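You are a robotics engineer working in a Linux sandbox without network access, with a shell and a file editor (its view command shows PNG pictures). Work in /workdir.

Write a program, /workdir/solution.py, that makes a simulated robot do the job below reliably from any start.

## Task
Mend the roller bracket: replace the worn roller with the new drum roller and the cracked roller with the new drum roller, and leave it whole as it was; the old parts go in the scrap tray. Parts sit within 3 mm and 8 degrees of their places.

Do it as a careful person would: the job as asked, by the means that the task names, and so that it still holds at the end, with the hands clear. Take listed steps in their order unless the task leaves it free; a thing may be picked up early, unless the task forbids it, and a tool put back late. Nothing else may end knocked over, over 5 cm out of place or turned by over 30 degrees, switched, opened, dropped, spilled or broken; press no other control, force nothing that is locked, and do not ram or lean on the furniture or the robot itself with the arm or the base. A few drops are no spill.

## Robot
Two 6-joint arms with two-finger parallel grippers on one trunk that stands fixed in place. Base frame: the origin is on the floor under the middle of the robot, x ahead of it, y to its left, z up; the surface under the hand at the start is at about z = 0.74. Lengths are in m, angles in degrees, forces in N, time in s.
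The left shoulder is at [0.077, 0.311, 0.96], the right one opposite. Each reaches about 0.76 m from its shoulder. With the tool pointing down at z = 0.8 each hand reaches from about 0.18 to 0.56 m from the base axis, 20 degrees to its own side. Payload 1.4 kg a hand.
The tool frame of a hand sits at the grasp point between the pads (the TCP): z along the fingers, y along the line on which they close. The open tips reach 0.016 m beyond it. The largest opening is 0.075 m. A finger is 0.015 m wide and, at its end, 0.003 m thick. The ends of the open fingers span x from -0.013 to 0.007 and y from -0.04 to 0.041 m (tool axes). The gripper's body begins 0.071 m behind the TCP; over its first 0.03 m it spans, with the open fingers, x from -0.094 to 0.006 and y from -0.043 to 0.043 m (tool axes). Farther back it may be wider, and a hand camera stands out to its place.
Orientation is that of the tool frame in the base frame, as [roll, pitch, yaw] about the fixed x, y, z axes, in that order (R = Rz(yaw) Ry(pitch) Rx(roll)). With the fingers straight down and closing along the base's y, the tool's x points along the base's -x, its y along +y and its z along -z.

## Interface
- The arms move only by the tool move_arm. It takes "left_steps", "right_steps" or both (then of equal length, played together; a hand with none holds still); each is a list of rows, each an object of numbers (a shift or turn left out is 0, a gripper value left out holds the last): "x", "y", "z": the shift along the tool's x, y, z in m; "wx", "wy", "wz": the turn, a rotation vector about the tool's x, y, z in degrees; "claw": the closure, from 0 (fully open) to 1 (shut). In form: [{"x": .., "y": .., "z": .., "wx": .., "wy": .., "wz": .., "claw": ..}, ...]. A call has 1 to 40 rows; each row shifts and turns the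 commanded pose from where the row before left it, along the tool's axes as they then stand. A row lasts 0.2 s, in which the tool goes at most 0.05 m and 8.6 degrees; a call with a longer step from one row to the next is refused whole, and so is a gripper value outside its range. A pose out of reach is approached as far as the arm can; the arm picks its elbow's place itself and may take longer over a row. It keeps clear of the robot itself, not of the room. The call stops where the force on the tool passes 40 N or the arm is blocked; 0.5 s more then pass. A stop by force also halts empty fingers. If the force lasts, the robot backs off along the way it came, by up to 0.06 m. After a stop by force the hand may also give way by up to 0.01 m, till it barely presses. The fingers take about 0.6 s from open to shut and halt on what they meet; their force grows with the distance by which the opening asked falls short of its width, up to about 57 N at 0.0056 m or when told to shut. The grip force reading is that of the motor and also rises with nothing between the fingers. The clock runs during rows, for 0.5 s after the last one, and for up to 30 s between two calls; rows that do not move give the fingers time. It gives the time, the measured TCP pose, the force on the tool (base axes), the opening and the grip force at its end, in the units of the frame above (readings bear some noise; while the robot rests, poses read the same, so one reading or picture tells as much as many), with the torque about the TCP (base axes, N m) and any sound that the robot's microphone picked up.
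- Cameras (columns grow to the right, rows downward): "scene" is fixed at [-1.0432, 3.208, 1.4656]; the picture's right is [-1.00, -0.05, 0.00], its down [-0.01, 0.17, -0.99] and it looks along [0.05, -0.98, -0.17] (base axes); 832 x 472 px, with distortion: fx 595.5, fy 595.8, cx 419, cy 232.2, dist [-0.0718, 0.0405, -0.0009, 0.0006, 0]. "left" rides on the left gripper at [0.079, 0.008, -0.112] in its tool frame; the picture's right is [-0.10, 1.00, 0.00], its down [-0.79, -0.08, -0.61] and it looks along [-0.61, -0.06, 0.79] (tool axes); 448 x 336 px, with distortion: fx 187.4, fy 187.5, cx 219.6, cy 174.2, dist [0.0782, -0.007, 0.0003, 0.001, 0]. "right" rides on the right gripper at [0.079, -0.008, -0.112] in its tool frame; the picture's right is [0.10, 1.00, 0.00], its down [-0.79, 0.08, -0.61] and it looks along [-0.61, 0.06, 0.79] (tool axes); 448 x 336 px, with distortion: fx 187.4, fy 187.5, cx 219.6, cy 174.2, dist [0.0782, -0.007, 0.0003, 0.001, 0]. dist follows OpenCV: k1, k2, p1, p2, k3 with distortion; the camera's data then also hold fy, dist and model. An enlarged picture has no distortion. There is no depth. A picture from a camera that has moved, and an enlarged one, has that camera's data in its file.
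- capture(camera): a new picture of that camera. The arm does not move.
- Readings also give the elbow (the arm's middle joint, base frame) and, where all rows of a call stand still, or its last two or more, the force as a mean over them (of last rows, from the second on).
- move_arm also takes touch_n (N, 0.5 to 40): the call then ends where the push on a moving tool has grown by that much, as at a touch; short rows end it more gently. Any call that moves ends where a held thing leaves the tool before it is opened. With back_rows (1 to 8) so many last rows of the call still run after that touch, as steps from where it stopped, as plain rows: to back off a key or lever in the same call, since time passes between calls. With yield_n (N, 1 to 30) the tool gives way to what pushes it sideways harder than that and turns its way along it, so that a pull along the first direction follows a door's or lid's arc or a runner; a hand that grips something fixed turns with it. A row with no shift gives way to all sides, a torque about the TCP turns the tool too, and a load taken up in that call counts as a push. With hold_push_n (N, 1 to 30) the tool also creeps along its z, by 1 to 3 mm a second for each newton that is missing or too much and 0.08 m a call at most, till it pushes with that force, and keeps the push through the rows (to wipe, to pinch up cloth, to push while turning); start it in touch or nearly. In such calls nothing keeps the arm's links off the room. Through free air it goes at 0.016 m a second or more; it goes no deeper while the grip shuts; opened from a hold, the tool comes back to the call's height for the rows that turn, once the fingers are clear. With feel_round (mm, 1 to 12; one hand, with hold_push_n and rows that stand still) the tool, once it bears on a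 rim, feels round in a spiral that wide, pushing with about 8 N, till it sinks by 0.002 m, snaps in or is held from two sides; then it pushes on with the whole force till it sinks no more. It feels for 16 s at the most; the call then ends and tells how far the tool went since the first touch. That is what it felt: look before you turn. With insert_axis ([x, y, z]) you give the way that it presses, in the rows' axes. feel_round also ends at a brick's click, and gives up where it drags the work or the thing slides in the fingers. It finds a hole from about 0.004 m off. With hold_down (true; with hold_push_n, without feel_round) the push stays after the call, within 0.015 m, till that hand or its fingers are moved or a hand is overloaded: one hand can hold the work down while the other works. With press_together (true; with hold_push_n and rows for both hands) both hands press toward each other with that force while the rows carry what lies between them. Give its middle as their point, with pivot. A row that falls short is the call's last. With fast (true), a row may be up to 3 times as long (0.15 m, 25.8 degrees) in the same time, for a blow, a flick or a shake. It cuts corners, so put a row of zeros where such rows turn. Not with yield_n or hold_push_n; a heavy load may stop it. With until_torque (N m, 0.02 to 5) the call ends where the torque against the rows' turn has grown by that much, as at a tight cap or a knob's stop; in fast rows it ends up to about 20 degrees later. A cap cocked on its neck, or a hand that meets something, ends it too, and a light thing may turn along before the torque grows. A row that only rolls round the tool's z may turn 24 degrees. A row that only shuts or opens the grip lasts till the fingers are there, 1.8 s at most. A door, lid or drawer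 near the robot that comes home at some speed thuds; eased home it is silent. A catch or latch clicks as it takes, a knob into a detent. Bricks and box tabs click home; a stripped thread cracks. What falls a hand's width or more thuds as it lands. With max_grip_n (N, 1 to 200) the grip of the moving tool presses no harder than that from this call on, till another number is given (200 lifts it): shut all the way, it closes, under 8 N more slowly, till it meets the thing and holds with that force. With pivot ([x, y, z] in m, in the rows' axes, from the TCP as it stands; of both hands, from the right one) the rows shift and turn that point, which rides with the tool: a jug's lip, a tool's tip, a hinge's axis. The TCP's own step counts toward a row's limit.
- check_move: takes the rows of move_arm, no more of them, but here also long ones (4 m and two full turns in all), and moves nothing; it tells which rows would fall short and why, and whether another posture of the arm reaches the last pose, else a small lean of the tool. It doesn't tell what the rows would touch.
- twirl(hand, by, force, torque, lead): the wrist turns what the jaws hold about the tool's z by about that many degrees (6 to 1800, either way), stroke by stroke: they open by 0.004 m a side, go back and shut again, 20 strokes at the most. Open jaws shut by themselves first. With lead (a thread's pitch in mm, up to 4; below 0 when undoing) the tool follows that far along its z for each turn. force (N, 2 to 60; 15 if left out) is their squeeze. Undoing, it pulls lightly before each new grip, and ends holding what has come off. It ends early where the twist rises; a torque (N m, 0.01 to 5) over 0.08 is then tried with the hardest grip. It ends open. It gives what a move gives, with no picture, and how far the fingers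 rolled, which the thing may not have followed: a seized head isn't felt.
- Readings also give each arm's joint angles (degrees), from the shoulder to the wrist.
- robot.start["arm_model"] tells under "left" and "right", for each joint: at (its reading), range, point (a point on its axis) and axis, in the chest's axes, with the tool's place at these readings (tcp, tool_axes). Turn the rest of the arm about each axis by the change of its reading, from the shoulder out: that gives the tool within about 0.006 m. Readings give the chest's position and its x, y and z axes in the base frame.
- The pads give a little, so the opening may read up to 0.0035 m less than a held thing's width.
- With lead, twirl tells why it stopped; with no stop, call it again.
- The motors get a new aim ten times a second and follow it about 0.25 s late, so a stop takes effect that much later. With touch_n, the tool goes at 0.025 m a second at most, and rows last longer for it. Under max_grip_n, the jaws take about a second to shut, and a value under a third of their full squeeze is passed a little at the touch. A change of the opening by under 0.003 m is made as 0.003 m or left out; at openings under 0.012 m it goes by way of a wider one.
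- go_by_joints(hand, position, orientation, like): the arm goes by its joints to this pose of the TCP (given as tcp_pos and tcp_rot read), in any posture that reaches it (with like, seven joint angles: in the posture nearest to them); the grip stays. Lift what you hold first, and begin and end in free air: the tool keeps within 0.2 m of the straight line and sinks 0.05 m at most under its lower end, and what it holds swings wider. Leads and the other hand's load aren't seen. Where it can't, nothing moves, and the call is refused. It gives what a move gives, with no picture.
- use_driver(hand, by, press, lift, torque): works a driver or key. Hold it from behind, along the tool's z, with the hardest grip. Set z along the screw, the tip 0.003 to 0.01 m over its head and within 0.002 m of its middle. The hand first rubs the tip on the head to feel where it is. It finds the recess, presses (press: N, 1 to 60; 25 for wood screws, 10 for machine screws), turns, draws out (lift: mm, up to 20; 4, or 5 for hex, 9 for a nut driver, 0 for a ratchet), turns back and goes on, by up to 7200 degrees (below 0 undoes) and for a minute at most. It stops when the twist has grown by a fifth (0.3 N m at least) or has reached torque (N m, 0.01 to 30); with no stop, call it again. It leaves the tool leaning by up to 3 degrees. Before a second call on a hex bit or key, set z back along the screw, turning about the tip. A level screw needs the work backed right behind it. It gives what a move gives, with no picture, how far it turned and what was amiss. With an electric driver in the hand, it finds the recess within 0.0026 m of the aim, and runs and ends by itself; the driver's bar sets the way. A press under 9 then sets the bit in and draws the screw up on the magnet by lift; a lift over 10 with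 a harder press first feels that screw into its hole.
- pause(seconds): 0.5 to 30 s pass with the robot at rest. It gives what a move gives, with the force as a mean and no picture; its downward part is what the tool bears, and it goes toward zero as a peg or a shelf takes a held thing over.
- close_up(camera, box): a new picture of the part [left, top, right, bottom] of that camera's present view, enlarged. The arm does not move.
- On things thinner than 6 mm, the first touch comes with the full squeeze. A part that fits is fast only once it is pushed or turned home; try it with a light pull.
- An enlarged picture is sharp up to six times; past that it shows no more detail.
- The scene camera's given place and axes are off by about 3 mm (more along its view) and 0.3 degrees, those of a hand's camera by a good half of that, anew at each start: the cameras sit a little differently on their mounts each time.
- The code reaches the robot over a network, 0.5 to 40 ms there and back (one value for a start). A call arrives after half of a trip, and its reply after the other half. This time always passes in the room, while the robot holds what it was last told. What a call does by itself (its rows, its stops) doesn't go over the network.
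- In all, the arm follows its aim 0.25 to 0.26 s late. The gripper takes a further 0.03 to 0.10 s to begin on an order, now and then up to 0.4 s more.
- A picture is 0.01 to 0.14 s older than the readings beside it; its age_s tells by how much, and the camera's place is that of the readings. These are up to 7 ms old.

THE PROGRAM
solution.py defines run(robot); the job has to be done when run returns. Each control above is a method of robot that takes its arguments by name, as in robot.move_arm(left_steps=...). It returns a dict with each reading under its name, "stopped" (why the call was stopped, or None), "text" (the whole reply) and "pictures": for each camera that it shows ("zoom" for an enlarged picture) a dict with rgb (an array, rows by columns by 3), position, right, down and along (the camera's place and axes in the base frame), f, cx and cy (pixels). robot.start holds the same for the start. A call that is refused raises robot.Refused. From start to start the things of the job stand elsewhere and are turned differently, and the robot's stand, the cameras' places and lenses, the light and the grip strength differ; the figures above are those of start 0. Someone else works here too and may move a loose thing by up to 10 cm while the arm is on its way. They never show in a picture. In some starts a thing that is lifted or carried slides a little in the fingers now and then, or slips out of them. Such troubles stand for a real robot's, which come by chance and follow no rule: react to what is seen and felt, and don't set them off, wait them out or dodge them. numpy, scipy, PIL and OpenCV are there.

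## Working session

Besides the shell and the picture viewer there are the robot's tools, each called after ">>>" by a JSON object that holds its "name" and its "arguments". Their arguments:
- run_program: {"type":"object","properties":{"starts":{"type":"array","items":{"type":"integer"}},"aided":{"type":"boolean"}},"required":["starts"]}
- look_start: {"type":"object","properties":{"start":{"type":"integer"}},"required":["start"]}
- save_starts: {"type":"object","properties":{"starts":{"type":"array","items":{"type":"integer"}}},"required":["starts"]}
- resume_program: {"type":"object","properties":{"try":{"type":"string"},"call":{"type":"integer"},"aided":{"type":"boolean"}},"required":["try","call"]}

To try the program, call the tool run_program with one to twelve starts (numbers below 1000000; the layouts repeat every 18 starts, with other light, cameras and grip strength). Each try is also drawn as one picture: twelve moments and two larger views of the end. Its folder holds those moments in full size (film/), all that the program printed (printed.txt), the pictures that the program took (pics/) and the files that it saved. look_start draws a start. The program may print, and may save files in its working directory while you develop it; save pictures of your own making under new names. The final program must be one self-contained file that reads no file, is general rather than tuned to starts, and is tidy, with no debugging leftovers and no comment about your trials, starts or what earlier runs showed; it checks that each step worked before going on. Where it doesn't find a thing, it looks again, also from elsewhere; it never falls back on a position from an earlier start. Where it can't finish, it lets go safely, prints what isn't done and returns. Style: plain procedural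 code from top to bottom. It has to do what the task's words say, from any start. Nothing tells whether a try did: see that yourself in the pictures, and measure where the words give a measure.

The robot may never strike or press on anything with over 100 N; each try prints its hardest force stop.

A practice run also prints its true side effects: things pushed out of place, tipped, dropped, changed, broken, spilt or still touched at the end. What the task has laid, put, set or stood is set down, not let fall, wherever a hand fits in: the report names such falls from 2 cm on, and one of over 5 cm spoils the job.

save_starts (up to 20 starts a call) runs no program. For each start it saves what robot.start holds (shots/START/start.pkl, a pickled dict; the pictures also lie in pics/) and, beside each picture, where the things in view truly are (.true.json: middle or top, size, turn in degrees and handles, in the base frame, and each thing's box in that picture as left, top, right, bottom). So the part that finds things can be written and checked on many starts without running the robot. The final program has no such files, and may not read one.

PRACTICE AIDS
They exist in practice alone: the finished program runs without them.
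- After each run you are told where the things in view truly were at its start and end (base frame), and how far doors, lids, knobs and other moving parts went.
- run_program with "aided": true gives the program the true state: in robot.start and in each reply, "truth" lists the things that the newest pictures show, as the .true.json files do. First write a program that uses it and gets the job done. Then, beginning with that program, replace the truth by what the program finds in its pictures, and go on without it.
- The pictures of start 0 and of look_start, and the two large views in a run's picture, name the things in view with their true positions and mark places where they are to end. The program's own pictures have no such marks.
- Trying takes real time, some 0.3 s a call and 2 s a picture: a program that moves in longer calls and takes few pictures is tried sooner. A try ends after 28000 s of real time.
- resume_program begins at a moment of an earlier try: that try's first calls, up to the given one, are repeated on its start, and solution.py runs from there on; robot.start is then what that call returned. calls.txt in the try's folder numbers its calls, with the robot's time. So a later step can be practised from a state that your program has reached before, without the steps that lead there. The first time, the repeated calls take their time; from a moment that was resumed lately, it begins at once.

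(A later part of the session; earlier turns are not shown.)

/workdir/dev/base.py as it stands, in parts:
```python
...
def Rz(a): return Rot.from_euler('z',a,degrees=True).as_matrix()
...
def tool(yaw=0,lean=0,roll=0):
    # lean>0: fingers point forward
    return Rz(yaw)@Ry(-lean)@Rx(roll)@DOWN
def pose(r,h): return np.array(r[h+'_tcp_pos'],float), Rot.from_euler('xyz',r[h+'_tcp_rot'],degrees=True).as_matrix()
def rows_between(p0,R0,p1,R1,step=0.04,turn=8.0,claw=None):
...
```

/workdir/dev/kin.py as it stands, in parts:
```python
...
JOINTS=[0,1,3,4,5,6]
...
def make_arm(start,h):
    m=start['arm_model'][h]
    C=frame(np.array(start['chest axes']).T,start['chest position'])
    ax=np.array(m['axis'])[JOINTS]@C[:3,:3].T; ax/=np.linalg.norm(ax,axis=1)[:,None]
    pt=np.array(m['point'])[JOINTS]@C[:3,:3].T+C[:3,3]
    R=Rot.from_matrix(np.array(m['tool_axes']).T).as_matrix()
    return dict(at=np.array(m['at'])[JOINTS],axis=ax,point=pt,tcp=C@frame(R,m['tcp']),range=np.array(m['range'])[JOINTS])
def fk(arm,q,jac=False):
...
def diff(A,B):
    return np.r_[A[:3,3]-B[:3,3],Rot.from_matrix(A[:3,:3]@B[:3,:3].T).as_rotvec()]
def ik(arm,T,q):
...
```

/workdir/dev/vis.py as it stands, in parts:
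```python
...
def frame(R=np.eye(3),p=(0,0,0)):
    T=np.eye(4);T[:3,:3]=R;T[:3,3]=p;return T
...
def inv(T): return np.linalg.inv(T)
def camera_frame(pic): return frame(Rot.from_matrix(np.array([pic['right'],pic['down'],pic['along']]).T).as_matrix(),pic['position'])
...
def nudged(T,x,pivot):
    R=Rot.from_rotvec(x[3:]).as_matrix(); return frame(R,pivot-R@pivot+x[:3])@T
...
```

View /tmp/a.png

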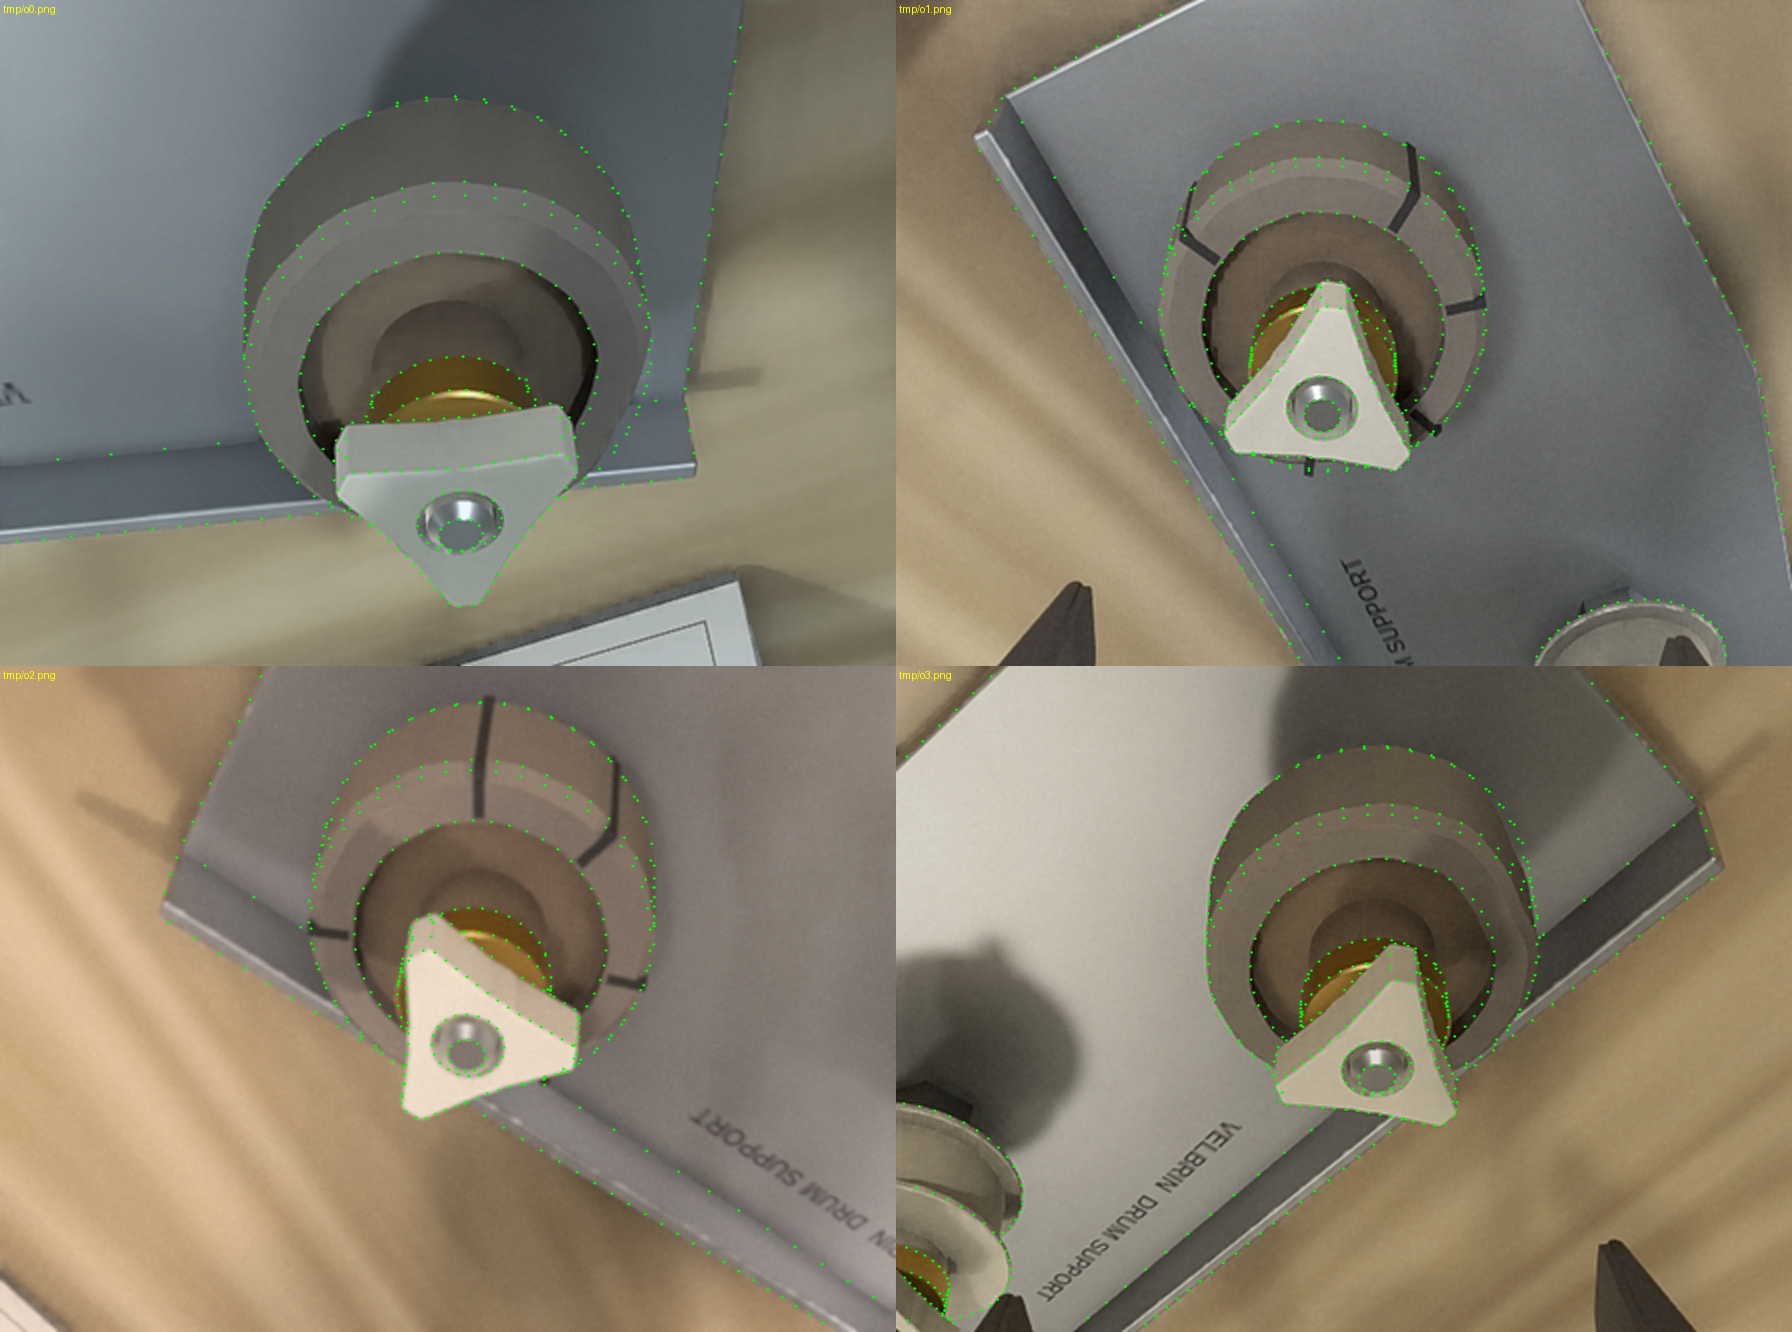

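```bash
cd /workdir; cat > /tmp/t3.py <<'E'
import sys;sys.path.insert(0,'dev')
from pm import *; from base import *; from kin import *
from scipy.optimize import least_squares
np.set_printoptions(suppress=True,linewidth=200,precision=2)
Q,Ts=pickle.load(open('dev/ba1.pkl','rb'))
for run,c,yaw in(('0',(0.467,0.048),-107),('21',(0.403,0.027),-59),('47',(0.356,0.092),-99)):
  T0=frame(Rz(yaw),[*c,0.74]); st=pickle.load(open(f'runs/005_start{run}/start.pkl','rb'))
  for h in('left','right'):
    arm=make_arm(st,h); D=[]
    for f,T in Ts.items():
        if f'start{run}/{h}' not in f: continue
        d=pickle.load(open(f,'rb')); r=d['reading']; p,R=pose(r,h); F=frame(R,p)
        q,_=ik(arm,F,np.array(r[h+'_joint angles'])[JOINTS])
        C=camera_frame(d['pic']); M=inv(st_F:=frame(pose(st,h)[1],pose(st,h)[0]))@camera_frame(st['pictures'][h])
        true=T0@inv(T)@C@inv(M); F=C@inv(M); q,_=ik(arm,F,q)
        D.append((q,F,true,np.r_[r[h+'_wrist_force'],r[h+'_moment']]))
    E=np.array([diff(t,F) for q,F,t,w in D]); E[:,:3]*=1000;E[:,3:]=np.degrees(E[:,3:])
    El=np.array([diff(inv(F)@t,np.eye(4)) for q,F,t,w in D]); El[:,:3]*=1000;El[:,3:]=np.degrees(El[:,3:])
    print(run,h,'base mean',E.mean(0),'sd',E.std(0)); print('     tool mean',El.mean(0),'sd',El.std(0))
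    def res(x,mode):
        o=[]
        for q,F,t,w in D:
            G=fk(arm,q+x[:6]*(mode!='tool'))@frame(Rot.from_rotvec(x[9:12]*(mode!='joint'),degrees=True).as_matrix(),x[6:9]/1000)
            e=diff(t,nudged(G,np.r_[x[12:15]/1000,0,0,np.radians(x[15])],T0[:3,3])); o.append(np.r_[e[:3]*1000,np.degrees(e[3:])*3])
        return np.r_[np.ravel(o),x[:6]*0.3,x[6:9]*(0.05 if mode=='tool' else 0.3),x[9:12]*0.1,x[12:15]*2,x[15]*3]
    for mode in('tool','joint','both'):
        s=least_squares(res,np.zeros(16),args=(mode,)); r=s.fun[:6*len(D)].reshape(-1,6)/[1,1,1,3,3,3]
        print('    ',mode,s.x,'rms',r.std(0))
    if run=='0':
        for (q,F,t,w),e in zip(D,E):
            qt,_=ik(arm,t,q); print('       ',q.round(0),qt-q,e)
E
python3 /tmp/t3.py
```

```text
0 left base mean [-2.58  4.48 -3.79  2.56  3.23 -0.08] sd [1.82 2.62 2.09 0.45 0.42 0.26]
     tool mean [ 4.68  2.95  2.36 -1.18  3.54  0.46] sd [2.41 3.28 1.73 1.51 0.71 0.72]
     tool [ 0.    0.    0.    0.    0.    0.    3.58  1.1   2.89 -1.18  3.54  0.47 -0.65  2.33  0.1   0.01] rms [2.22 2.66 1.81 1.18 1.14 0.33]
     joint [-0.11  2.37 -2.89  4.49  1.34  0.3  -2.28 -1.56 -2.6  -0.    0.   -0.    1.01 -0.38 -0.04 -0.84] rms [1.23 1.99 1.53 0.14 0.11 0.32]
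     both [-0.07  2.19 -2.7   4.29  1.5   0.86 -2.02 -1.2  -2.04  0.16  0.23  0.59  1.   -0.39 -0.06 -0.77] rms [1.21 2.01 1.54 0.11 0.1  0.32]
        [17. 31. 94. 22. 90.  1.] [ 0.36  2.69 -4.2   5.46  0.98 -0.29] [-2.85  0.93 -6.41  2.14  3.47 -0.11]
        [17. 37. 74. 52. 97. 24.] [ 0.37  3.64 -5.9   5.92  1.   -0.36] [-1.44  0.68 -2.26  2.1   3.24 -0.45]
        [ 17.  36.  87.  32.  84. -11.] [ 0.35  2.99 -4.46  5.67  1.28 -0.21] [-3.91  2.27 -6.46  2.44  3.63 -0.03]
        [ 33.  41.  64.  62.  84. -22.] [-0.15  3.42 -5.69  6.36  1.34 -0.75] [-1.66  7.78 -1.14  3.4   2.59 -0.32]
        [ 21.  38.  78.  45. 106.  37.] [ 0.19  3.43 -5.08  5.34  0.92 -0.6 ] [-1.52  2.19 -4.89  2.38  3.23 -0.47]
        [16. 57. 38. 76. 91.  1.] [-0.2   5.13 -9.38  8.27  1.34  0.17] [-6.95  7.66 -1.14  2.37  3.49  0.55]
        [ 16.  39.  76.  50.  78. -36.] [ 0.36  3.33 -5.14  6.01  1.39 -0.16] [-4.31  2.52 -3.74  2.47  3.63 -0.22]
        [32. 42. 61. 62. 91.  6.] [-0.08  3.78 -6.32  6.46  1.37 -0.68] [-1.28  6.8  -1.81  3.34  2.57 -0.27]
        [ 15.  37.  78.  41.  77. -26.] [ 0.17  3.19 -4.85  5.92  1.33 -0.21] [-3.86  3.68 -6.33  2.35  3.74  0.14]
        [ 16.  38.  69.  48.  80. -22.] [ 0.05  3.46 -5.68  6.2   1.08 -0.35] [-2.78  3.87 -4.39  2.15  3.46  0.04]
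        [17. 39. 72. 53. 99. 30.] [-0.01  3.77 -6.    5.86  1.05 -0.36] [-0.38  3.67 -3.04  2.13  3.21 -0.06]
        [ 35.  27.  95.  32. 104.  26.] [-0.36  2.52 -3.05  4.27  0.94 -0.85] [-0.65  7.85 -7.01  3.24  2.56 -0.01]
        [16. 53. 42. 78. 94. 25.] [-0.29  5.08 -9.14  7.8   1.4  -0.04] [-3.94  7.83 -0.81  2.37  3.22  0.38]
        [17. 50. 58. 64. 93. 17.] [ 0.02  4.83 -8.21  7.3   1.3  -0.26] [-1.17  4.39 -1.47  2.42  3.38 -0.14]
        [ 15.  42.  74.  46.  78. -31.] [ 0.42  3.41 -5.41  6.25  1.37 -0.11] [-4.53  1.8  -4.52  2.38  3.74 -0.15]
        [ 34.  34.  82.  45. 101.  28.] [-0.34  2.97 -4.04  4.86  1.1  -0.91] [-0.02  7.84 -5.22  3.29  2.57 -0.19]
0 right base mean [-3.04 -2.38 -1.11  1.49  1.04 -0.95] sd [0.78 1.7  0.71 0.34 0.21 0.34]
     tool mean [ 3.84  0.58 -0.37 -1.3  -0.2   1.52] sd [1.17 1.72 0.77 0.26 0.59 0.17]
     tool [ 0.    0.    0.    0.    0.    0.    2.53  0.8  -0.2  -1.43 -0.2   1.19 -0.27 -1.23 -0.32 -0.36] rms [0.79 1.54 0.64 0.33 0.49 0.23]
     joint [-0.87 -0.15  0.5  -0.2  -1.76  0.63  1.32  1.48 -0.66  0.    0.   -0.   -0.48 -0.39 -0.19 -0.07] rms [0.37 1.24 0.7  0.24 0.12 0.2 ]
     both [-0.84  0.03  0.3   0.05 -1.64  0.92  0.94  1.24 -1.15 -0.08 -0.29 -0.29 -0.37 -0.29 -0.16 -0.1 ] rms [0.33 1.17 0.62 0.28 0.15 0.2 ]
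        [ 31.  36.  82.  52.  83. -38.] [-0.62 -0.9   1.61 -0.89 -1.56  0.99] [-3.63 -1.49 -0.71  1.5   0.84 -1.3 ]
        [ 31.  42.  69.  60.  87. -15.] [-0.75 -1.14  2.03 -1.14 -1.84  0.91] [-3.12 -1.66 -0.34  1.79  0.86 -1.33]
        [30. 23. 99. 30. 87. -8.] [-0.58 -0.7   1.22 -0.46 -1.76  0.71] [-4.09 -0.91 -0.82  1.59  1.02 -0.36]
        [ 38.  49.  52.  56.  73. -37.] [-0.78 -1.14  2.3  -0.75 -1.32  0.87] [-2.39 -5.54 -1.11  0.8   1.48 -1.01]
        [ 29.  34.  90.  39.  83. -17.] [-0.71 -0.65  1.4  -0.74 -1.99  0.73] [-3.82 -0.99 -1.03  1.81  1.09 -0.83]
        [29. 29. 97. 28. 88. -2.] [-0.98 -0.66  1.33 -0.64 -2.08  0.7 ] [-2.91 -2.83 -1.02  1.88  1.1  -0.68]
        [ 28.  36.  80.  49.  80. -37.] [-0.57 -0.86  1.45 -0.66 -1.61  0.98] [-3.91 -1.11 -0.09  1.54  0.95 -1.1 ]
        [41. 63. 31. 69. 96. 22.] [-0.74 -2.17  4.79 -2.5  -1.54  0.81] [-1.28 -3.47 -2.52  1.26  1.16 -1.06]
        [30. 28. 95. 34. 86. -9.] [-0.65 -0.72  1.41 -0.66 -1.67  0.81] [-3.85 -1.58 -1.18  1.57  0.98 -0.73]
        [ 34.  23. 100.  28. 105.  23.] [-0.84 -0.69  1.36 -0.7  -1.89  0.65] [-2.69 -2.42 -2.22  1.73  0.95 -0.47]
        [33. 34. 89. 36. 95. 12.] [-0.62 -0.81  1.45 -0.8  -1.57  0.89] [-2.93 -1.41 -0.53  1.63  0.77 -0.89]
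        [ 39.  55.  47.  59.  84. -20.] [-0.83 -1.38  2.96 -1.35 -1.31  0.97] [-1.87 -5.41 -1.86  0.99  1.24 -1.32]
        [ 31.  42.  64.  64.  83. -37.] [-0.69 -1.11  2.16 -1.15 -1.64  1.07] [-3.55 -2.16 -1.26  1.52  0.97 -1.43]
        [ 31.  29. 101.  25.  94.   9.] [-0.67 -0.56  1.16 -0.58 -2.01  0.58] [-3.57 -0.73 -1.19  1.79  1.04 -0.35]
        [31. 39. 70. 59. 95. 29.] [-0.63 -0.88  1.53 -0.81 -1.7   0.98] [-2.39 -0.6   0.06  1.72  0.74 -1.25]
        [ 41.  46.  61.  50.  78. -26.] [-0.78 -1.09  2.32 -0.85 -1.31  0.9 ] [-2.58 -5.73 -1.89  0.8   1.45 -1.08]
21 left base mean [ 3.23 -1.02  0.1   3.78 -2.35 -2.75] sd [0.95 0.9  0.77 0.39 0.42 0.57]
     tool mean [-3.    1.1   0.83 -3.13 -0.05  3.96] sd [0.76 1.26 0.86 0.35 1.55 0.14]
     tool [ 0.    0.    0.    0.    0.    0.   -2.24  1.62  0.39 -3.07 -0.05  4.14  0.81 -0.88 -0.18  0.19] rms [0.7  0.8  0.72 0.79 1.2  0.24]
     joint [ 1.48  0.63 -0.44 -0.31  3.61 -3.48 -0.97 -1.04 -0.96  0.   -0.   -0.    0.25 -0.55 -0.06  0.96] rms [0.59 0.81 0.47 0.24 0.13 0.17]
     both [ 1.49  0.57 -0.39 -0.39  3.69 -0.9  -0.9   0.79 -0.86  0.1   0.09  2.62  0.21 -0.54 -0.07  1.01] rms [0.57 0.82 0.46 0.23 0.13 0.17]
21 right base mean [-1.99  1.8   3.64  0.3  -2.74  3.72] sd [2.87 1.43 0.73 0.6  0.4  0.18]
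     tool mean [-0.52  1.28 -3.83  0.25 -2.08 -4.06] sd [3.04 1.52 1.76 1.01 0.2  0.33]
     tool [ 0.    0.    0.    0.    0.    0.    0.21 -1.6  -4.35  0.24 -2.08 -4.08 -1.36  3.09 -0.28 -0.02] rms [1.9  1.2  0.87 0.85 0.44 0.2 ]
     joint [ 0.9  -1.51  1.99 -2.8  -0.03 -3.74  3.85 -1.87 -1.11  0.   -0.    0.   -0.64 -0.34 -0.05 -0.66] rms [0.8  0.96 0.64 0.17 0.13 0.18]
     both [ 0.92 -1.52  1.99 -2.81  0.05 -2.39  3.79 -2.91 -1.07 -0.1  -0.   -1.37 -0.63 -0.33 -0.05 -0.7 ] rms [0.81 0.94 0.63 0.17 0.13 0.18]
47 left base mean [-1.58  0.34 -0.21 -1.92  0.05 -1.72] sd [0.78 1.55 0.75 0.47 0.48 0.38]
     tool mean [ 1.97 -0.19 -0.45  2.11 -0.55  1.15] sd [1.1  0.8  0.51 0.32 1.03 0.17]
     tool [ 0.    0.    0.    0.    0.    0.    2.6   0.03 -0.73  1.99 -0.56  0.8   0.06 -0.32 -0.07 -0.37] rms [0.53 0.8  0.78 0.42 0.92 0.22]
     joint [-1.02 -0.53  0.79 -0.83 -2.48 -1.63  2.36 -0.64 -0.75  0.   -0.    0.    0.16  0.11  0.03 -0.5 ] rms [0.31 0.66 0.67 0.31 0.15 0.2 ]
     both [-1.04 -0.43  0.7  -0.73 -2.51 -0.4   2.3   0.34 -0.87 -0.03 -0.11  1.25  0.16  0.11  0.04 -0.51] rms [0.31 0.66 0.68 0.31 0.14 0.2 ]
47 right base mean [-1.68 -8.89 -3.06  0.56  2.38  0.49] sd [2.73 1.71 1.29 0.46 0.17 0.37]
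     tool mean [ 8.96 -3.78 -0.12 -2.12  0.9   0.26] sd [1.6  2.38 0.7  0.36 1.02 0.29]
     tool [ 0.    0.    0.    0.    0.    0.    7.28 -3.17  0.38 -2.28  0.9  -0.18  0.24 -1.97 -0.13 -0.47] rms [1.64 1.41 0.96 0.9  0.46 0.19]
     joint [-1.53  0.54  0.01  0.87 -2.65 -1.23  3.33 -0.37 -2.43 -0.    0.   -0.    0.05  0.05 -0.03  0.03] rms [0.68 0.86 0.5  0.26 0.09 0.19]
     both [-1.51  0.44  0.07  0.75 -2.48 -0.63  3.51 -0.72 -2.05 -0.26  0.16 -0.68 -0.03 -0.   -0.05 -0.09] rms [0.65 0.91 0.55 0.2  0.09 0.18]
```

```bash
cd /workdir; cat > dev/e1.py <<'E'
def run(robot):
    arms={h:make_arm(robot.start,h) for h in('left','right')}
    cmd={h:frame(*pose(robot.start,h)[::-1]) for h in arms}
    log=[]
    def send(Q,extra=0):
        st={}
        for h,q in Q.items():
            T=fk(arms[h],q); st[h+'_steps']=rows_between(cmd[h][:3,3],cmd[h][:3,:3],T[:3,3],T[:3,:3]); cmd[h]=T
        n=max(map(len,st.values()))+extra
        for k in st: st[k]+=[{'x':0.0}]*(n-len(st[k]))
        r=robot.move_arm(**st)
        log.append((Q,{k:v for k,v in r.items() if k!='text'}))
    for P,lean in(([0.48,0.2,0.88],20),([0.62,0.25,0.88],35),([0.34,0.2,0.86],15)):
        Q0={h:ik(arms[h],frame(tool(0,lean),np.array(P)*[1,1 if h=='left' else -1,1]),arms[h]['at'])[0] for h in arms}
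        send(Q0,3)
        s=np.array([1,1,1,1.5,1.5,1.5])
        for a in [0.5,1,1.5,2,2.5,2,1.5,1,0.5,0,-0.5,-1,-1.5,-2,-2.5,-1,0,1,2,2.2,2.4,2.6,0,-2,2,-2,2]:
            send({h:Q0[h]+a*s*[1,-1,-1,1,1,1] for h in arms},3 if a else 3)
    pickle.dump((robot.start['arm_model'],arms,log),open('log.pkl','wb'))
E
cat dev/base.py dev/kin.py dev/e1.py > solution.py
```

```text
(no output)
```

>>> {"name": "run_program", "arguments": {"starts": [0,21,47], "aided": true}}

```text
start 0: the program ran to its end; ended at 117 s after 84 calls; force stops 0; side effects: none; picture: runs/006_start0/film.png
truly, at the start (base frame, m): roller bracket middle [0.467, 0.048, 0.777], turned -107.0 degrees; drum roller middle [0.448, 0.305, 0.761], turned -90.0 degrees; brass spacer middle [0.518, 0.163, 0.798], turned -107.0 degrees; idler pulley middle [0.453, 0.052, 0.778], turned -107.0 degrees; brass spacer middle [0.453, 0.052, 0.798], turned -107.0 degrees; drum roller middle [0.542, 0.305, 0.761], turned -90.0 degrees; brass spacer middle [0.445, -0.076, 0.798], turned -107.0 degrees; roller clip middle [0.521, 0.162, 0.807], turned -107.0 degrees; roller clip middle [0.456, 0.051, 0.807], turned -107.0 degrees; roller clip middle [0.448, -0.077, 0.807], turned -107.0 degrees; worn roller middle [0.518, 0.163, 0.778], turned -107.0 degrees; cracked roller middle [0.445, -0.076, 0.778], turned -107.0 degrees; scrap top [0.5, -0.235, 0.744], turned -89.0 degrees; scrap tray middle [0.5, -0.235, 0.755], turned -89.0 degrees; spares tray middle [0.495, 0.305, 0.746], turned -90.0 degrees; folded blue t-shirt middle [0.384, 0.479, 0.613], turned -89.0 degrees
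truly, at the end (base frame, m): roller bracket middle [0.467, 0.048, 0.777], turned -107.0 degrees; thrust washer middle [0.518, 0.163, 0.759], turned -107.0 degrees; drum roller middle [0.448, 0.305, 0.761], turned -90.0 degrees; brass spacer middle [0.518, 0.163, 0.798], turned -107.0 degrees; idler pulley middle [0.453, 0.052, 0.778], turned -107.0 degrees; brass spacer middle [0.453, 0.052, 0.798], turned -107.0 degrees; drum roller middle [0.542, 0.305, 0.761], turned -90.0 degrees; brass spacer middle [0.445, -0.076, 0.798], turned -107.0 degrees; roller clip middle [0.521, 0.162, 0.807], turned -107.0 degrees; roller clip middle [0.456, 0.051, 0.807], turned -107.0 degrees; roller clip middle [0.448, -0.077, 0.807], turned -107.0 degrees; worn roller middle [0.518, 0.163, 0.778], turned -107.0 degrees; cracked roller middle [0.445, -0.076, 0.778], turned -107.0 degrees; scrap top [0.5, -0.235, 0.744], turned -89.0 degrees; scrap tray middle [0.5, -0.235, 0.755], turned -89.0 degrees; spares tray middle [0.495, 0.305, 0.746], turned -90.0 degrees

start 21: the program ran to its end; ended at 118 s after 84 calls; force stops 0; side effects: none; picture: runs/006_start21/film.png
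truly, at the start (base frame, m): roller bracket middle [0.403, 0.027, 0.777], turned -59.0 degrees; drum roller middle [0.499, 0.298, 0.761], turned -90.0 degrees; brass spacer middle [0.352, 0.142, 0.798], turned -59.0 degrees; idler pulley middle [0.39, 0.019, 0.778], turned -59.0 degrees; brass spacer middle [0.39, 0.019, 0.798], turned -59.0 degrees; drum roller middle [0.593, 0.299, 0.761], turned -90.0 degrees; brass spacer middle [0.48, -0.073, 0.798], turned -59.0 degrees; roller clip middle [0.355, 0.144, 0.807], turned -59.0 degrees; roller clip middle [0.393, 0.021, 0.807], turned -59.0 degrees; roller clip middle [0.483, -0.071, 0.807], turned -59.0 degrees; worn roller middle [0.352, 0.142, 0.778], turned -59.0 degrees; cracked roller middle [0.48, -0.073, 0.778], turned -59.0 degrees; scrap top [0.545, -0.25, 0.744], turned -90.0 degrees; spares tray middle [0.546, 0.298, 0.746], turned -90.0 degrees; scrap tray middle [0.545, -0.25, 0.755], turned -90.0 degrees; soap dish middle [0.337, 0.201, 0.59], turned -90.0 degrees
truly, at the end (base frame, m): roller bracket middle [0.403, 0.027, 0.777], turned -59.0 degrees; drum roller middle [0.499, 0.298, 0.761], turned -90.0 degrees; brass spacer middle [0.352, 0.142, 0.798], turned -59.0 degrees; idler pulley middle [0.39, 0.019, 0.778], turned -59.0 degrees; brass spacer middle [0.39, 0.019, 0.798], turned -59.0 degrees; drum roller middle [0.593, 0.299, 0.761], turned -90.0 degrees; roller clip middle [0.355, 0.144, 0.807], turned -59.0 degrees; roller clip middle [0.393, 0.021, 0.807], turned -59.0 degrees; worn roller middle [0.352, 0.142, 0.778], turned -59.0 degrees; cracked roller middle [0.48, -0.073, 0.778], turned -59.0 degrees; scrap top [0.545, -0.25, 0.744], turned -90.0 degrees; blue thread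 cone middle [0.345, -0.171, 0.627], turned -90.0 degrees; scrap tray middle [0.545, -0.25, 0.755], turned -90.0 degrees; spares tray middle [0.546, 0.298, 0.746], turned -90.0 degrees; soap dish middle [0.337, 0.201, 0.59], turned -90.0 degrees; cone holder middle [0.345, -0.259, 0.594], turned -90.0 degrees

start 47: the program ran to its end; ended at 115 s after 84 calls; force stops 0; side effects: none; picture: runs/006_start47/film.png
truly, at the start (base frame, m): roller bracket middle [0.356, 0.092, 0.777], turned -99.0 degrees; drum roller middle [0.447, 0.356, 0.761], turned -92.0 degrees; brass spacer middle [0.389, 0.213, 0.798], turned -99.0 degrees; idler pulley middle [0.341, 0.094, 0.778], turned -99.0 degrees; brass spacer middle [0.341, 0.094, 0.798], turned -99.0 degrees; drum roller middle [0.541, 0.353, 0.761], turned -92.0 degrees; brass spacer middle [0.352, -0.034, 0.798], turned -99.0 degrees; roller clip middle [0.393, 0.213, 0.807], turned -99.0 degrees; roller clip middle [0.344, 0.093, 0.807], turned -99.0 degrees; roller clip middle [0.355, -0.035, 0.807], turned -99.0 degrees; worn roller middle [0.389, 0.213, 0.778], turned -99.0 degrees; cracked roller middle [0.352, -0.034, 0.778], turned -99.0 degrees; scrap top [0.492, -0.223, 0.744], turned -83.0 degrees; scrap tray middle [0.492, -0.223, 0.755], turned -83.0 degrees; spares tray middle [0.494, 0.355, 0.746], turned -92.0 degrees; cone tray middle [0.385, -0.165, 0.581], turned -90.0 degrees
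truly, at the end (base frame, m): roller bracket middle [0.356, 0.092, 0.777], turned -99.0 degrees; drum roller middle [0.447, 0.356, 0.761], turned -92.0 degrees; brass spacer middle [0.389, 0.213, 0.798], turned -99.0 degrees; idler pulley middle [0.341, 0.094, 0.778], turned -99.0 degrees; brass spacer middle [0.341, 0.094, 0.798], turned -99.0 degrees; drum roller middle [0.541, 0.353, 0.761], turned -92.0 degrees; brass spacer middle [0.352, -0.034, 0.798], turned -99.0 degrees; roller clip middle [0.393, 0.213, 0.807], turned -99.0 degrees; roller clip middle [0.344, 0.093, 0.807], turned -99.0 degrees; roller clip middle [0.355, -0.035, 0.807], turned -99.0 degrees; worn roller middle [0.389, 0.213, 0.778], turned -99.0 degrees; cracked roller middle [0.352, -0.034, 0.778], turned -99.0 degrees; scrap top [0.492, -0.223, 0.744], turned -83.0 degrees; scrap tray middle [0.492, -0.223, 0.755], turned -83.0 degrees; spares tray middle [0.494, 0.355, 0.746], turned -92.0 degrees; cone tray middle [0.385, -0.165, 0.581], turned -90.0 degrees
```

```bash
cd /workdir; cat > /tmp/t4.py <<'E'
import sys;sys.path.insert(0,'dev')
from base import *; from kin import *
import glob
np.set_printoptions(suppress=True,linewidth=200,precision=2)
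for run in sorted(glob.glob('runs/006*')):
  _,arms,log=pickle.load(open(run+'/log.pkl','rb'))
  for h in arms:
    E=[];Tq=[];Qs=[]
    for Q,r in log:
        p,R=pose(r,h); q=np.array(r[h+'_joint angles'])[JOINTS]
        J=fk(arms[h],q,True)[1]
        tau=J.T@np.r_[r.get(h+'_mean force',r[h+'_wrist_force']),r[h+'_moment']]
        E.append(Q[h]-q);Tq.append(tau);Qs.append(q)
    E=np.array(E);Tq=np.array(Tq);Qs=np.array(Qs)
    print(run,h,'K',np.array([np.polyfit(np.radians(E[:,j]),Tq[:,j],1) for j in range(6)]).T)
    for k in range(3):
        e=E[28*k:28*k+28]*[1,-1,-1,1,1,1]
        print('    half',(e[[5,21,22,25,27]].mean(0)-e[[14,15,24,26]].mean(0))/2,'mid',(e[[5,21,22,25,27]].mean(0)+e[[14,15,24,26]].mean(0))/2)
    if run.endswith('t0') and h=='left':
        for i in range(28): print(i,log[i][0][h]-log[0][0][h],Qs[i]-log[0][0][h],E[i])
E
python3 /tmp/t4.py
```

```text
runs/006_start0 left K [[-29.52 -38.46 -41.95  -1.76   3.94  -6.04]
 [  0.04   0.15   0.14   0.13  -0.01  -0.  ]]
    half [0.27 1.41 1.2  1.2  0.81 0.67] mid [ 0.07  0.27 -0.03 -0.23  0.1   0.08]
    half [0.28 1.73 0.96 1.18 0.92 0.82] mid [ 0.02  0.25  0.01 -0.09 -0.   -0.07]
    half [0.41 1.29 0.91 1.13 0.86 0.78] mid [ 0.14 -0.04  0.12 -0.18  0.19  0.03]
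0 [0. 0. 0. 0. 0. 0.] [ 0.4  -1.08  0.43  1.82 -0.7  -0.47] [-0.4   1.08 -0.43 -1.82  0.7   0.47]
1 [ 0.5  -0.5  -0.5   0.75  0.75  0.75] [ 0.5  -1.18  0.03  1.92  0.1   0.33] [ 0.    0.68 -0.53 -1.17  0.65  0.42]
2 [ 1.  -1.  -1.   1.5  1.5  1.5] [ 0.8  -1.18 -0.47  1.92  0.7   0.93] [ 0.2   0.18 -0.53 -0.42  0.8   0.57]
3 [ 1.5  -1.5  -1.5   2.25  2.25  2.25] [ 1.2  -1.18 -0.57  2.02  1.3   1.53] [ 0.3  -0.32 -0.93  0.23  0.95  0.72]
4 [ 2. -2. -2.  3.  3.  3.] [ 1.6  -1.28 -1.07  2.32  2.1   2.23] [ 0.4  -0.72 -0.93  0.68  0.9   0.77]
5 [ 2.5  -2.5  -2.5   3.75  3.75  3.75] [ 2.   -1.28 -1.47  3.02  2.8   2.83] [ 0.5  -1.22 -1.03  0.73  0.95  0.92]
6 [ 2. -2. -2.  3.  3.  3.] [ 1.9  -1.28 -1.47  3.02  2.7   2.83] [ 0.1  -0.72 -0.53 -0.02  0.3   0.17]
7 [ 1.5  -1.5  -1.5   2.25  2.25  2.25] [ 1.7  -1.18 -1.37  2.92  2.7   2.73] [-0.2  -0.32 -0.13 -0.67 -0.45 -0.48]
8 [ 1.  -1.  -1.   1.5  1.5  1.5] [ 1.3  -1.18 -1.37  2.82  2.3   2.53] [-0.3   0.18  0.37 -1.32 -0.8  -1.03]
9 [ 0.5  -0.5  -0.5   0.75  0.75  0.75] [ 0.9  -1.18 -1.27  1.92  1.6   1.63] [-0.4   0.68  0.77 -1.17 -0.85 -0.88]
10 [0. 0. 0. 0. 0. 0.] [ 0.5  -1.08 -1.17  1.42  1.    0.93] [-0.5   1.08  1.17 -1.42 -1.   -0.93]
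11 [-0.5   0.5   0.5  -0.75 -0.75 -0.75] [-0.1  -0.78 -1.07  0.82  0.1   0.13] [-0.4   1.28  1.57 -1.57 -0.85 -0.88]
12 [-1.   1.   1.  -1.5 -1.5 -1.5] [-0.7  -0.08 -0.07 -0.08 -0.8  -0.67] [-0.3   1.08  1.07 -1.42 -0.7  -0.83]
13 [-1.5   1.5   1.5  -2.25 -2.25 -2.25] [-1.2   0.02  0.63 -1.28 -1.3  -1.37] [-0.3   1.48  0.87 -0.97 -0.95 -0.88]
14 [-2.  2.  2. -3. -3. -3.] [-1.6   0.92  0.93 -1.88 -2.3  -2.37] [-0.4   1.08  1.07 -1.12 -0.7  -0.63]
15 [-2.5   2.5   2.5  -3.75 -3.75 -3.75] [-2.3   1.22  1.33 -2.28 -3.   -3.27] [-0.2   1.28  1.17 -1.47 -0.75 -0.48]
16 [-1.   1.   1.  -1.5 -1.5 -1.5] [-1.7   1.12  1.23 -2.08 -2.6  -2.27] [ 0.7  -0.12 -0.23  0.58  1.1   0.77]
17 [0. 0. 0. 0. 0. 0.] [-0.5   1.02  1.13 -0.78 -0.9  -0.67] [ 0.5  -1.02 -1.13  0.78  0.9   0.67]
18 [ 1.  -1.  -1.   1.5  1.5  1.5] [0.7  0.72 0.83 0.02 0.9  0.83] [ 0.3  -1.72 -1.83  1.48  0.6   0.67]
19 [ 2. -2. -2.  3.  3.  3.] [ 1.5  -0.38 -0.77  2.02  1.7   2.23] [ 0.5  -1.62 -1.23  0.98  1.3   0.77]
20 [ 2.2 -2.2 -2.2  3.3  3.3  3.3] [ 1.8  -0.48 -0.87  2.22  2.7   2.73] [ 0.4  -1.72 -1.33  1.08  0.6   0.57]
21 [ 2.4 -2.4 -2.4  3.6  3.6  3.6] [ 2.   -0.48 -1.07  2.62  2.8   2.83] [ 0.4  -1.92 -1.33  0.98  0.8   0.77]
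22 [ 2.6 -2.6 -2.6  3.9  3.9  3.9] [ 2.   -0.58 -1.47  3.02  2.8   2.93] [ 0.6  -2.02 -1.13  0.88  1.1   0.97]
23 [0. 0. 0. 0. 0. 0.] [-0.1  -0.48 -0.87  1.32  0.6   0.83] [ 0.1   0.48  0.87 -1.32 -0.6  -0.83]
24 [-2.  2.  2. -3. -3. -3.] [-1.9   0.52  0.83 -1.18 -2.2  -2.37] [-0.1   1.48  1.17 -1.82 -0.8  -0.63]
25 [ 2. -2. -2.  3.  3.  3.] [ 1.9  -0.28 -1.07  2.02  2.1   2.43] [ 0.1  -1.72 -0.93  0.98  0.9   0.57]
26 [-2.  2.  2. -3. -3. -3.] [-1.9   1.32  0.53 -1.68 -2.4  -2.37] [-0.1   0.68  1.47 -1.32 -0.6  -0.63]
27 [ 2. -2. -2.  3.  3.  3.] [ 1.9  -0.48 -0.57  1.72  2.2   2.53] [ 0.1  -1.52 -1.43  1.28  0.8   0.47]
runs/006_start0 right K [[-32.68 -41.03 -49.29   8.7    1.79  -5.98]
 [  0.05   0.1   -0.06   0.07  -0.01   0.01]]
    half [0.27 1.55 1.04 1.08 1.12 0.82] mid [ 0.06  0.2   0.21 -0.07  0.11  0.09]
    half [0.19 1.7  1.2  1.36 1.06 0.84] mid [-0.03  0.27  0.23 -0.02  0.06 -0.01]
    half [0.31 1.02 1.06 1.19 1.16 0.85] mid [ 0.38  0.    0.21 -0.17  0.19  0.36]
runs/006_start21 left K [[-37.59 -37.81 -54.83   4.83   3.54  -6.07]
 [ -0.     0.12  -0.14   0.09  -0.     0.  ]]
    half [0.35 1.51 0.95 1.32 0.96 0.85] mid [-0.04  0.12  0.37  0.15 -0.04 -0.06]
    half [0.18 1.7  1.   1.45 0.86 0.82] mid [ 0.01  0.16  0.19  0.04  0.04 -0.01]
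    half [0.39 1.01 0.96 1.46 0.99 0.86] mid [0.02 0.07 0.25 0.01 0.03 0.03]
runs/006_start21 right K [[-37.87 -36.8  -58.77   7.66   2.31  -6.47]
 [  0.02   0.18  -0.04   0.15  -0.01   0.  ]]
    half [0.35 1.67 1.01 1.18 1.17 0.79] mid [ 0.03  0.25  0.21 -0.08 -0.03 -0.05]
    half [0.22 1.91 1.   1.18 1.09 0.81] mid [0.05 0.07 0.42 0.06 0.02 0.09]
    half [0.43 1.26 0.92 1.17 1.19 0.84] mid [ 0.11  0.15  0.28 -0.08  0.1   0.13]
runs/006_start47 left K [[-37.49 -32.37 -52.39   0.67   1.58  -5.99]
 [ -0.01   0.18  -0.01   0.14  -0.    -0.01]]
    half [0.31 1.42 0.92 1.28 1.2  0.73] mid [-0.    0.07  0.22 -0.03  0.1  -0.01]
    half [0.19 1.84 0.86 1.33 1.14 0.75] mid [ 0.02  0.24  0.04 -0.06  0.08  0.02]
    half [0.39 1.11 0.92 1.32 1.16 0.75] mid [ 0.05  0.09  0.34  0.07 -0.02 -0.  ]
runs/006_start47 right K [[-37.71 -32.58 -52.33   2.62   2.32  -5.7 ]
 [  0.04   0.24  -0.06   0.18  -0.01   0.01]]
    half [0.3  1.5  0.92 1.26 1.04 0.73] mid [0.03 0.2  0.23 0.04 0.02 0.04]
    half [0.24 1.63 1.04 1.43 1.06 0.66] mid [0.04 0.11 0.37 0.15 0.02 0.07]
    half [0.38 1.01 0.99 1.43 1.09 0.77] mid [ 0.06  0.13  0.25  0.14 -0.02  0.15]
```

```bash
cd /workdir; cat > dev/e1.py <<'E'
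np.set_printoptions(suppress=True,linewidth=200,precision=2)
def run(robot):
    arms={h:make_arm(robot.start,h) for h in('left','right')}
    cmd={h:frame(*pose(robot.start,h)[::-1]) for h in arms}
    last={}
    def send(Q,extra=0):
        st={}
        for h,qs in Q.items():
            st[h+'_steps']=[]
            for q in qs:
                T=fk(arms[h],q); st[h+'_steps']+=rows_between(cmd[h][:3,3],cmd[h][:3,:3],T[:3,3],T[:3,:3],0.049,8.5); cmd[h]=T
        n=max(map(len,st.values()))+extra
        for k in st: st[k]+=[{'x':0.0}]*(n-len(st[k]))
        r=robot.move_arm(**st)
        out={}
        for h in arms:
            F=frame(*pose(r,h)[::-1]); out[h]=ik(arms[h],F,np.array(r[h+'_joint angles'])[JOINTS])[0]
        return out
    d=np.array([0.3,1.5,1.0,1.25,1.05,0.78]);b=np.array([0.03,0.2,0.2,0,0.03,0.03])
    Q0={h:ik(arms[h],frame(tool(0,25),np.array([0.5,0.2,0.88])*[1,1 if h=='left' else -1,1]),arms[h]['at'])[0] for h in arms}
    q=send({h:[Q0[h]] for h in arms},3)
    rng=np.random.default_rng(0)
    def stats(name,E):
        E=np.array(E); print(name,'joint mean',E[:,:6].mean(0),'sd',E[:,:6].std(0),'pos mean',E[:,6:].mean(0),'sd',E[:,6:].std(0))
    def err(h,q,t): return np.r_[q-t,diff(fk(arms[h],q),fk(arms[h],t))[:3]*1000]
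    sg=np.array([1,1,-1,1,1,1])
    for name,hi,lo,n,rep in(('fast12',2.2,0.8,12,1),('fast24',2.2,0.8,24,1),('slow8',1.6,0.7,8,2),('slow16',1.6,0.7,16,2)):
        E=[]
        for k in range(6):
            T={h:Q0[h]+rng.uniform(-1.5,1.5,6) for h in arms}
            q=send({h:[T[h]+b+a*d*sg*(-1)**i for i,a in enumerate(np.linspace(hi,lo,n)) for _ in range(rep)]+[T[h]+b] for h in arms})
            E+=[err(h,q[h],T[h]) for h in arms]
        stats(name,E)
    for name,hold in(('ff1',1),('ff3',3),('ff6',6)):
        E=[[],[],[],[]]
        for k in range(6):
            T={h:Q0[h]+rng.uniform(-1.5,1.5,6) for h in arms}
            for it in range(4):
                S={h:np.sign(T[h]-q[h])*(np.abs(T[h]-q[h])>0.08) for h in arms}
                q=send({h:[T[h]+b+S[h]*d]*hold for h in arms})
                E[it]+=[err(h,q[h],T[h]) for h in arms]
        for it in range(4): stats(name+' it%d'%it,E[it])
    for frac in(0.6,0.8,1.0,1.2,1.5):
      for hold in (1,3):
        E=[]
        for k in range(4):
            s=(-1)**(k//2)
            q2=send({h:[q[h]+b+s*sg*d*frac]*hold+[q[h]+b] for h in arms})
            E+=[(q2[h]-q[h])*s*sg for h in arms]; q=q2
        print('pulse',frac,hold,np.mean(E,0),np.std(E,0))
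E
cat dev/base.py dev/kin.py dev/e1.py > solution.py
```

```text
(no output)
```

>>> {"name": "run_program", "arguments": {"starts": [0], "aided": true}}

```text
start 0: the program ran to its end; ended at 256 s after 137 calls; force stops 0; side effects: none; picture: runs/007_start0/film.png
truly, at the start (base frame, m): roller bracket middle [0.467, 0.048, 0.777], turned -107.0 degrees; drum roller middle [0.448, 0.305, 0.761], turned -90.0 degrees; brass spacer middle [0.518, 0.163, 0.798], turned -107.0 degrees; idler pulley middle [0.453, 0.052, 0.778], turned -107.0 degrees; brass spacer middle [0.453, 0.052, 0.798], turned -107.0 degrees; drum roller middle [0.542, 0.305, 0.761], turned -90.0 degrees; brass spacer middle [0.445, -0.076, 0.798], turned -107.0 degrees; roller clip middle [0.521, 0.162, 0.807], turned -107.0 degrees; roller clip middle [0.456, 0.051, 0.807], turned -107.0 degrees; roller clip middle [0.448, -0.077, 0.807], turned -107.0 degrees; worn roller middle [0.518, 0.163, 0.778], turned -107.0 degrees; cracked roller middle [0.445, -0.076, 0.778], turned -107.0 degrees; scrap top [0.5, -0.235, 0.744], turned -89.0 degrees; scrap tray middle [0.5, -0.235, 0.755], turned -89.0 degrees; spares tray middle [0.495, 0.305, 0.746], turned -90.0 degrees; folded blue t-shirt middle [0.384, 0.479, 0.613], turned -89.0 degrees
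truly, at the end (base frame, m): roller bracket middle [0.467, 0.048, 0.777], turned -107.0 degrees; drum roller middle [0.448, 0.305, 0.761], turned -90.0 degrees; idler pulley middle [0.453, 0.052, 0.778], turned -107.0 degrees; brass spacer middle [0.453, 0.052, 0.798], turned -107.0 degrees; drum roller middle [0.542, 0.305, 0.761], turned -90.0 degrees; brass spacer middle [0.445, -0.076, 0.798], turned -107.0 degrees; roller clip middle [0.456, 0.051, 0.807], turned -107.0 degrees; roller clip middle [0.448, -0.077, 0.807], turned -107.0 degrees; worn roller middle [0.518, 0.163, 0.778], turned -107.0 degrees; cracked roller middle [0.445, -0.076, 0.778], turned -107.0 degrees; scrap top [0.5, -0.235, 0.744], turned -89.0 degrees; scrap tray middle [0.5, -0.235, 0.755], turned -89.0 degrees; spares tray middle [0.495, 0.305, 0.746], turned -90.0 degrees; toiletry tray middle [0.405, 0.235, 0.583], turned -90.0 degrees; tray divider middle [0.355, 0.291, 0.597], turned 0.0 degrees; cone tray middle [0.385, -0.215, 0.581], turned -90.0 degrees
 [0.99 1.24 1.51]
ff1 it0 joint mean [-0.13  0.29  0.46  0.01 -0.05 -0.05] sd [0.19 0.4  0.48 0.31 0.24 0.26] pos mean [-2.7   0.13 -4.56] sd [1.83 2.03 2.54]
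ff1 it1 joint mean [-0.03  0.28  0.31  0.07  0.03  0.01] sd [0.11 0.26 0.44 0.26 0.16 0.09] pos mean [-2.27  0.53 -3.8 ] sd [1.69 1.31 1.89]
ff1 it2 joint mean [-0.08  0.27  0.19  0.03 -0.01  0.01] sd [0.08 0.23 0.36 0.2  0.15 0.07] pos mean [-1.39 -0.22 -3.07] sd [1.71 1.23 1.72]
ff1 it3 joint mean [ 0.01  0.25  0.15 -0.   -0.05 -0.01] sd [0.11 0.2  0.39 0.21 0.09 0.07] pos mean [-1.18  0.47 -2.65] sd [1.88 0.74 1.68]
ff3 it0 joint mean [-0.15  0.55  0.21  0.05 -0.15 -0.09] sd [0.16 0.3  0.4  0.19 0.18 0.2 ] pos mean [-1.98  0.3  -5.22] sd [1.63 1.92 2.34]
ff3 it1 joint mean [-0.04  0.47  0.13  0.06  0.06 -0.08] sd [0.15 0.31 0.24 0.16 0.14 0.09] pos mean [-1.54  0.63 -4.26] sd [1.27 1.62 2.14]
ff3 it2 joint mean [-0.09  0.48  0.15 -0.   -0.1   0.  ] sd [0.11 0.3  0.2  0.1  0.15 0.11] pos mean [-1.42  0.22 -4.41] sd [0.97 1.27 2.01]
ff3 it3 joint mean [-0.05  0.44  0.09  0.05  0.05 -0.03] sd [0.13 0.29 0.2  0.11 0.1  0.07] pos mean [-1.19  0.51 -3.82] sd [0.91 1.46 2.2 ]
ff6 it0 joint mean [-0.16  0.35  0.36  0.03 -0.11 -0.14] sd [0.19 0.22 0.46 0.42 0.25 0.19] pos mean [-2.36  0.02 -4.49] sd [1.86 2.05 2.08]
ff6 it1 joint mean [-0.06  0.3   0.28  0.03 -0.03 -0.1 ] sd [0.15 0.23 0.42 0.24 0.17 0.08] pos mean [-1.94  0.23 -3.7 ] sd [1.85 1.42 2.45]
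ff6 it2 joint mean [-0.09  0.31  0.25  0.07 -0.11 -0.02] sd [0.14 0.2  0.35 0.13 0.14 0.13] pos mean [-2.01  0.55 -3.73] sd [1.71 1.4  1.94]
ff6 it3 joint mean [-0.05  0.31  0.12  0.11  0.03 -0.09] sd [0.12 0.22 0.31 0.14 0.17 0.1 ] pos mean [-1.45  0.09 -3.03] sd [1.3  1.48 2.03]
pulse 0.6 1 [-0.06  0.03 -0.02 -0.03 -0.04  0.02] [0.08 0.04 0.09 0.1  0.08 0.03]
pulse 0.6 3 [ 0.01  0.06  0.   -0.01  0.04  0.04] [0.04 0.12 0.06 0.05 0.05 0.04]
pulse 0.8 1 [-0.    0.02  0.   -0.    0.01 -0.  ] [0.03 0.05 0.01 0.02 0.04 0.02]
pulse 0.8 3 [0.01 0.03 0.01 0.03 0.03 0.02] [0.04 0.07 0.02 0.05 0.05 0.04]
pulse 1.0 1 [ 0.    0.03  0.01  0.02  0.01 -0.02] [0.03 0.05 0.02 0.03 0.05 0.03]
pulse 1.0 3 [0.06 0.1  0.05 0.08 0.08 0.08] [0.04 0.18 0.15 0.12 0.08 0.1 ]
pulse 1.2 1 [0.03 0.05 0.09 0.05 0.05 0.03] [0.04 0.1  0.21 0.1  0.05 0.04]
pulse 1.2 3 [0.03 0.32 0.36 0.4  0.15 0.11] [0.08 0.32 0.33 0.21 0.13 0.08]
pulse 1.5 1 [0.05 0.14 0.22 0.18 0.09 0.05] [0.07 0.14 0.28 0.16 0.05 0.08]
pulse 1.5 3 [-0.04  0.57  0.53  0.62  0.32  0.13] [0.04 0.54 0.5  0.29 0.17 0.12]
```

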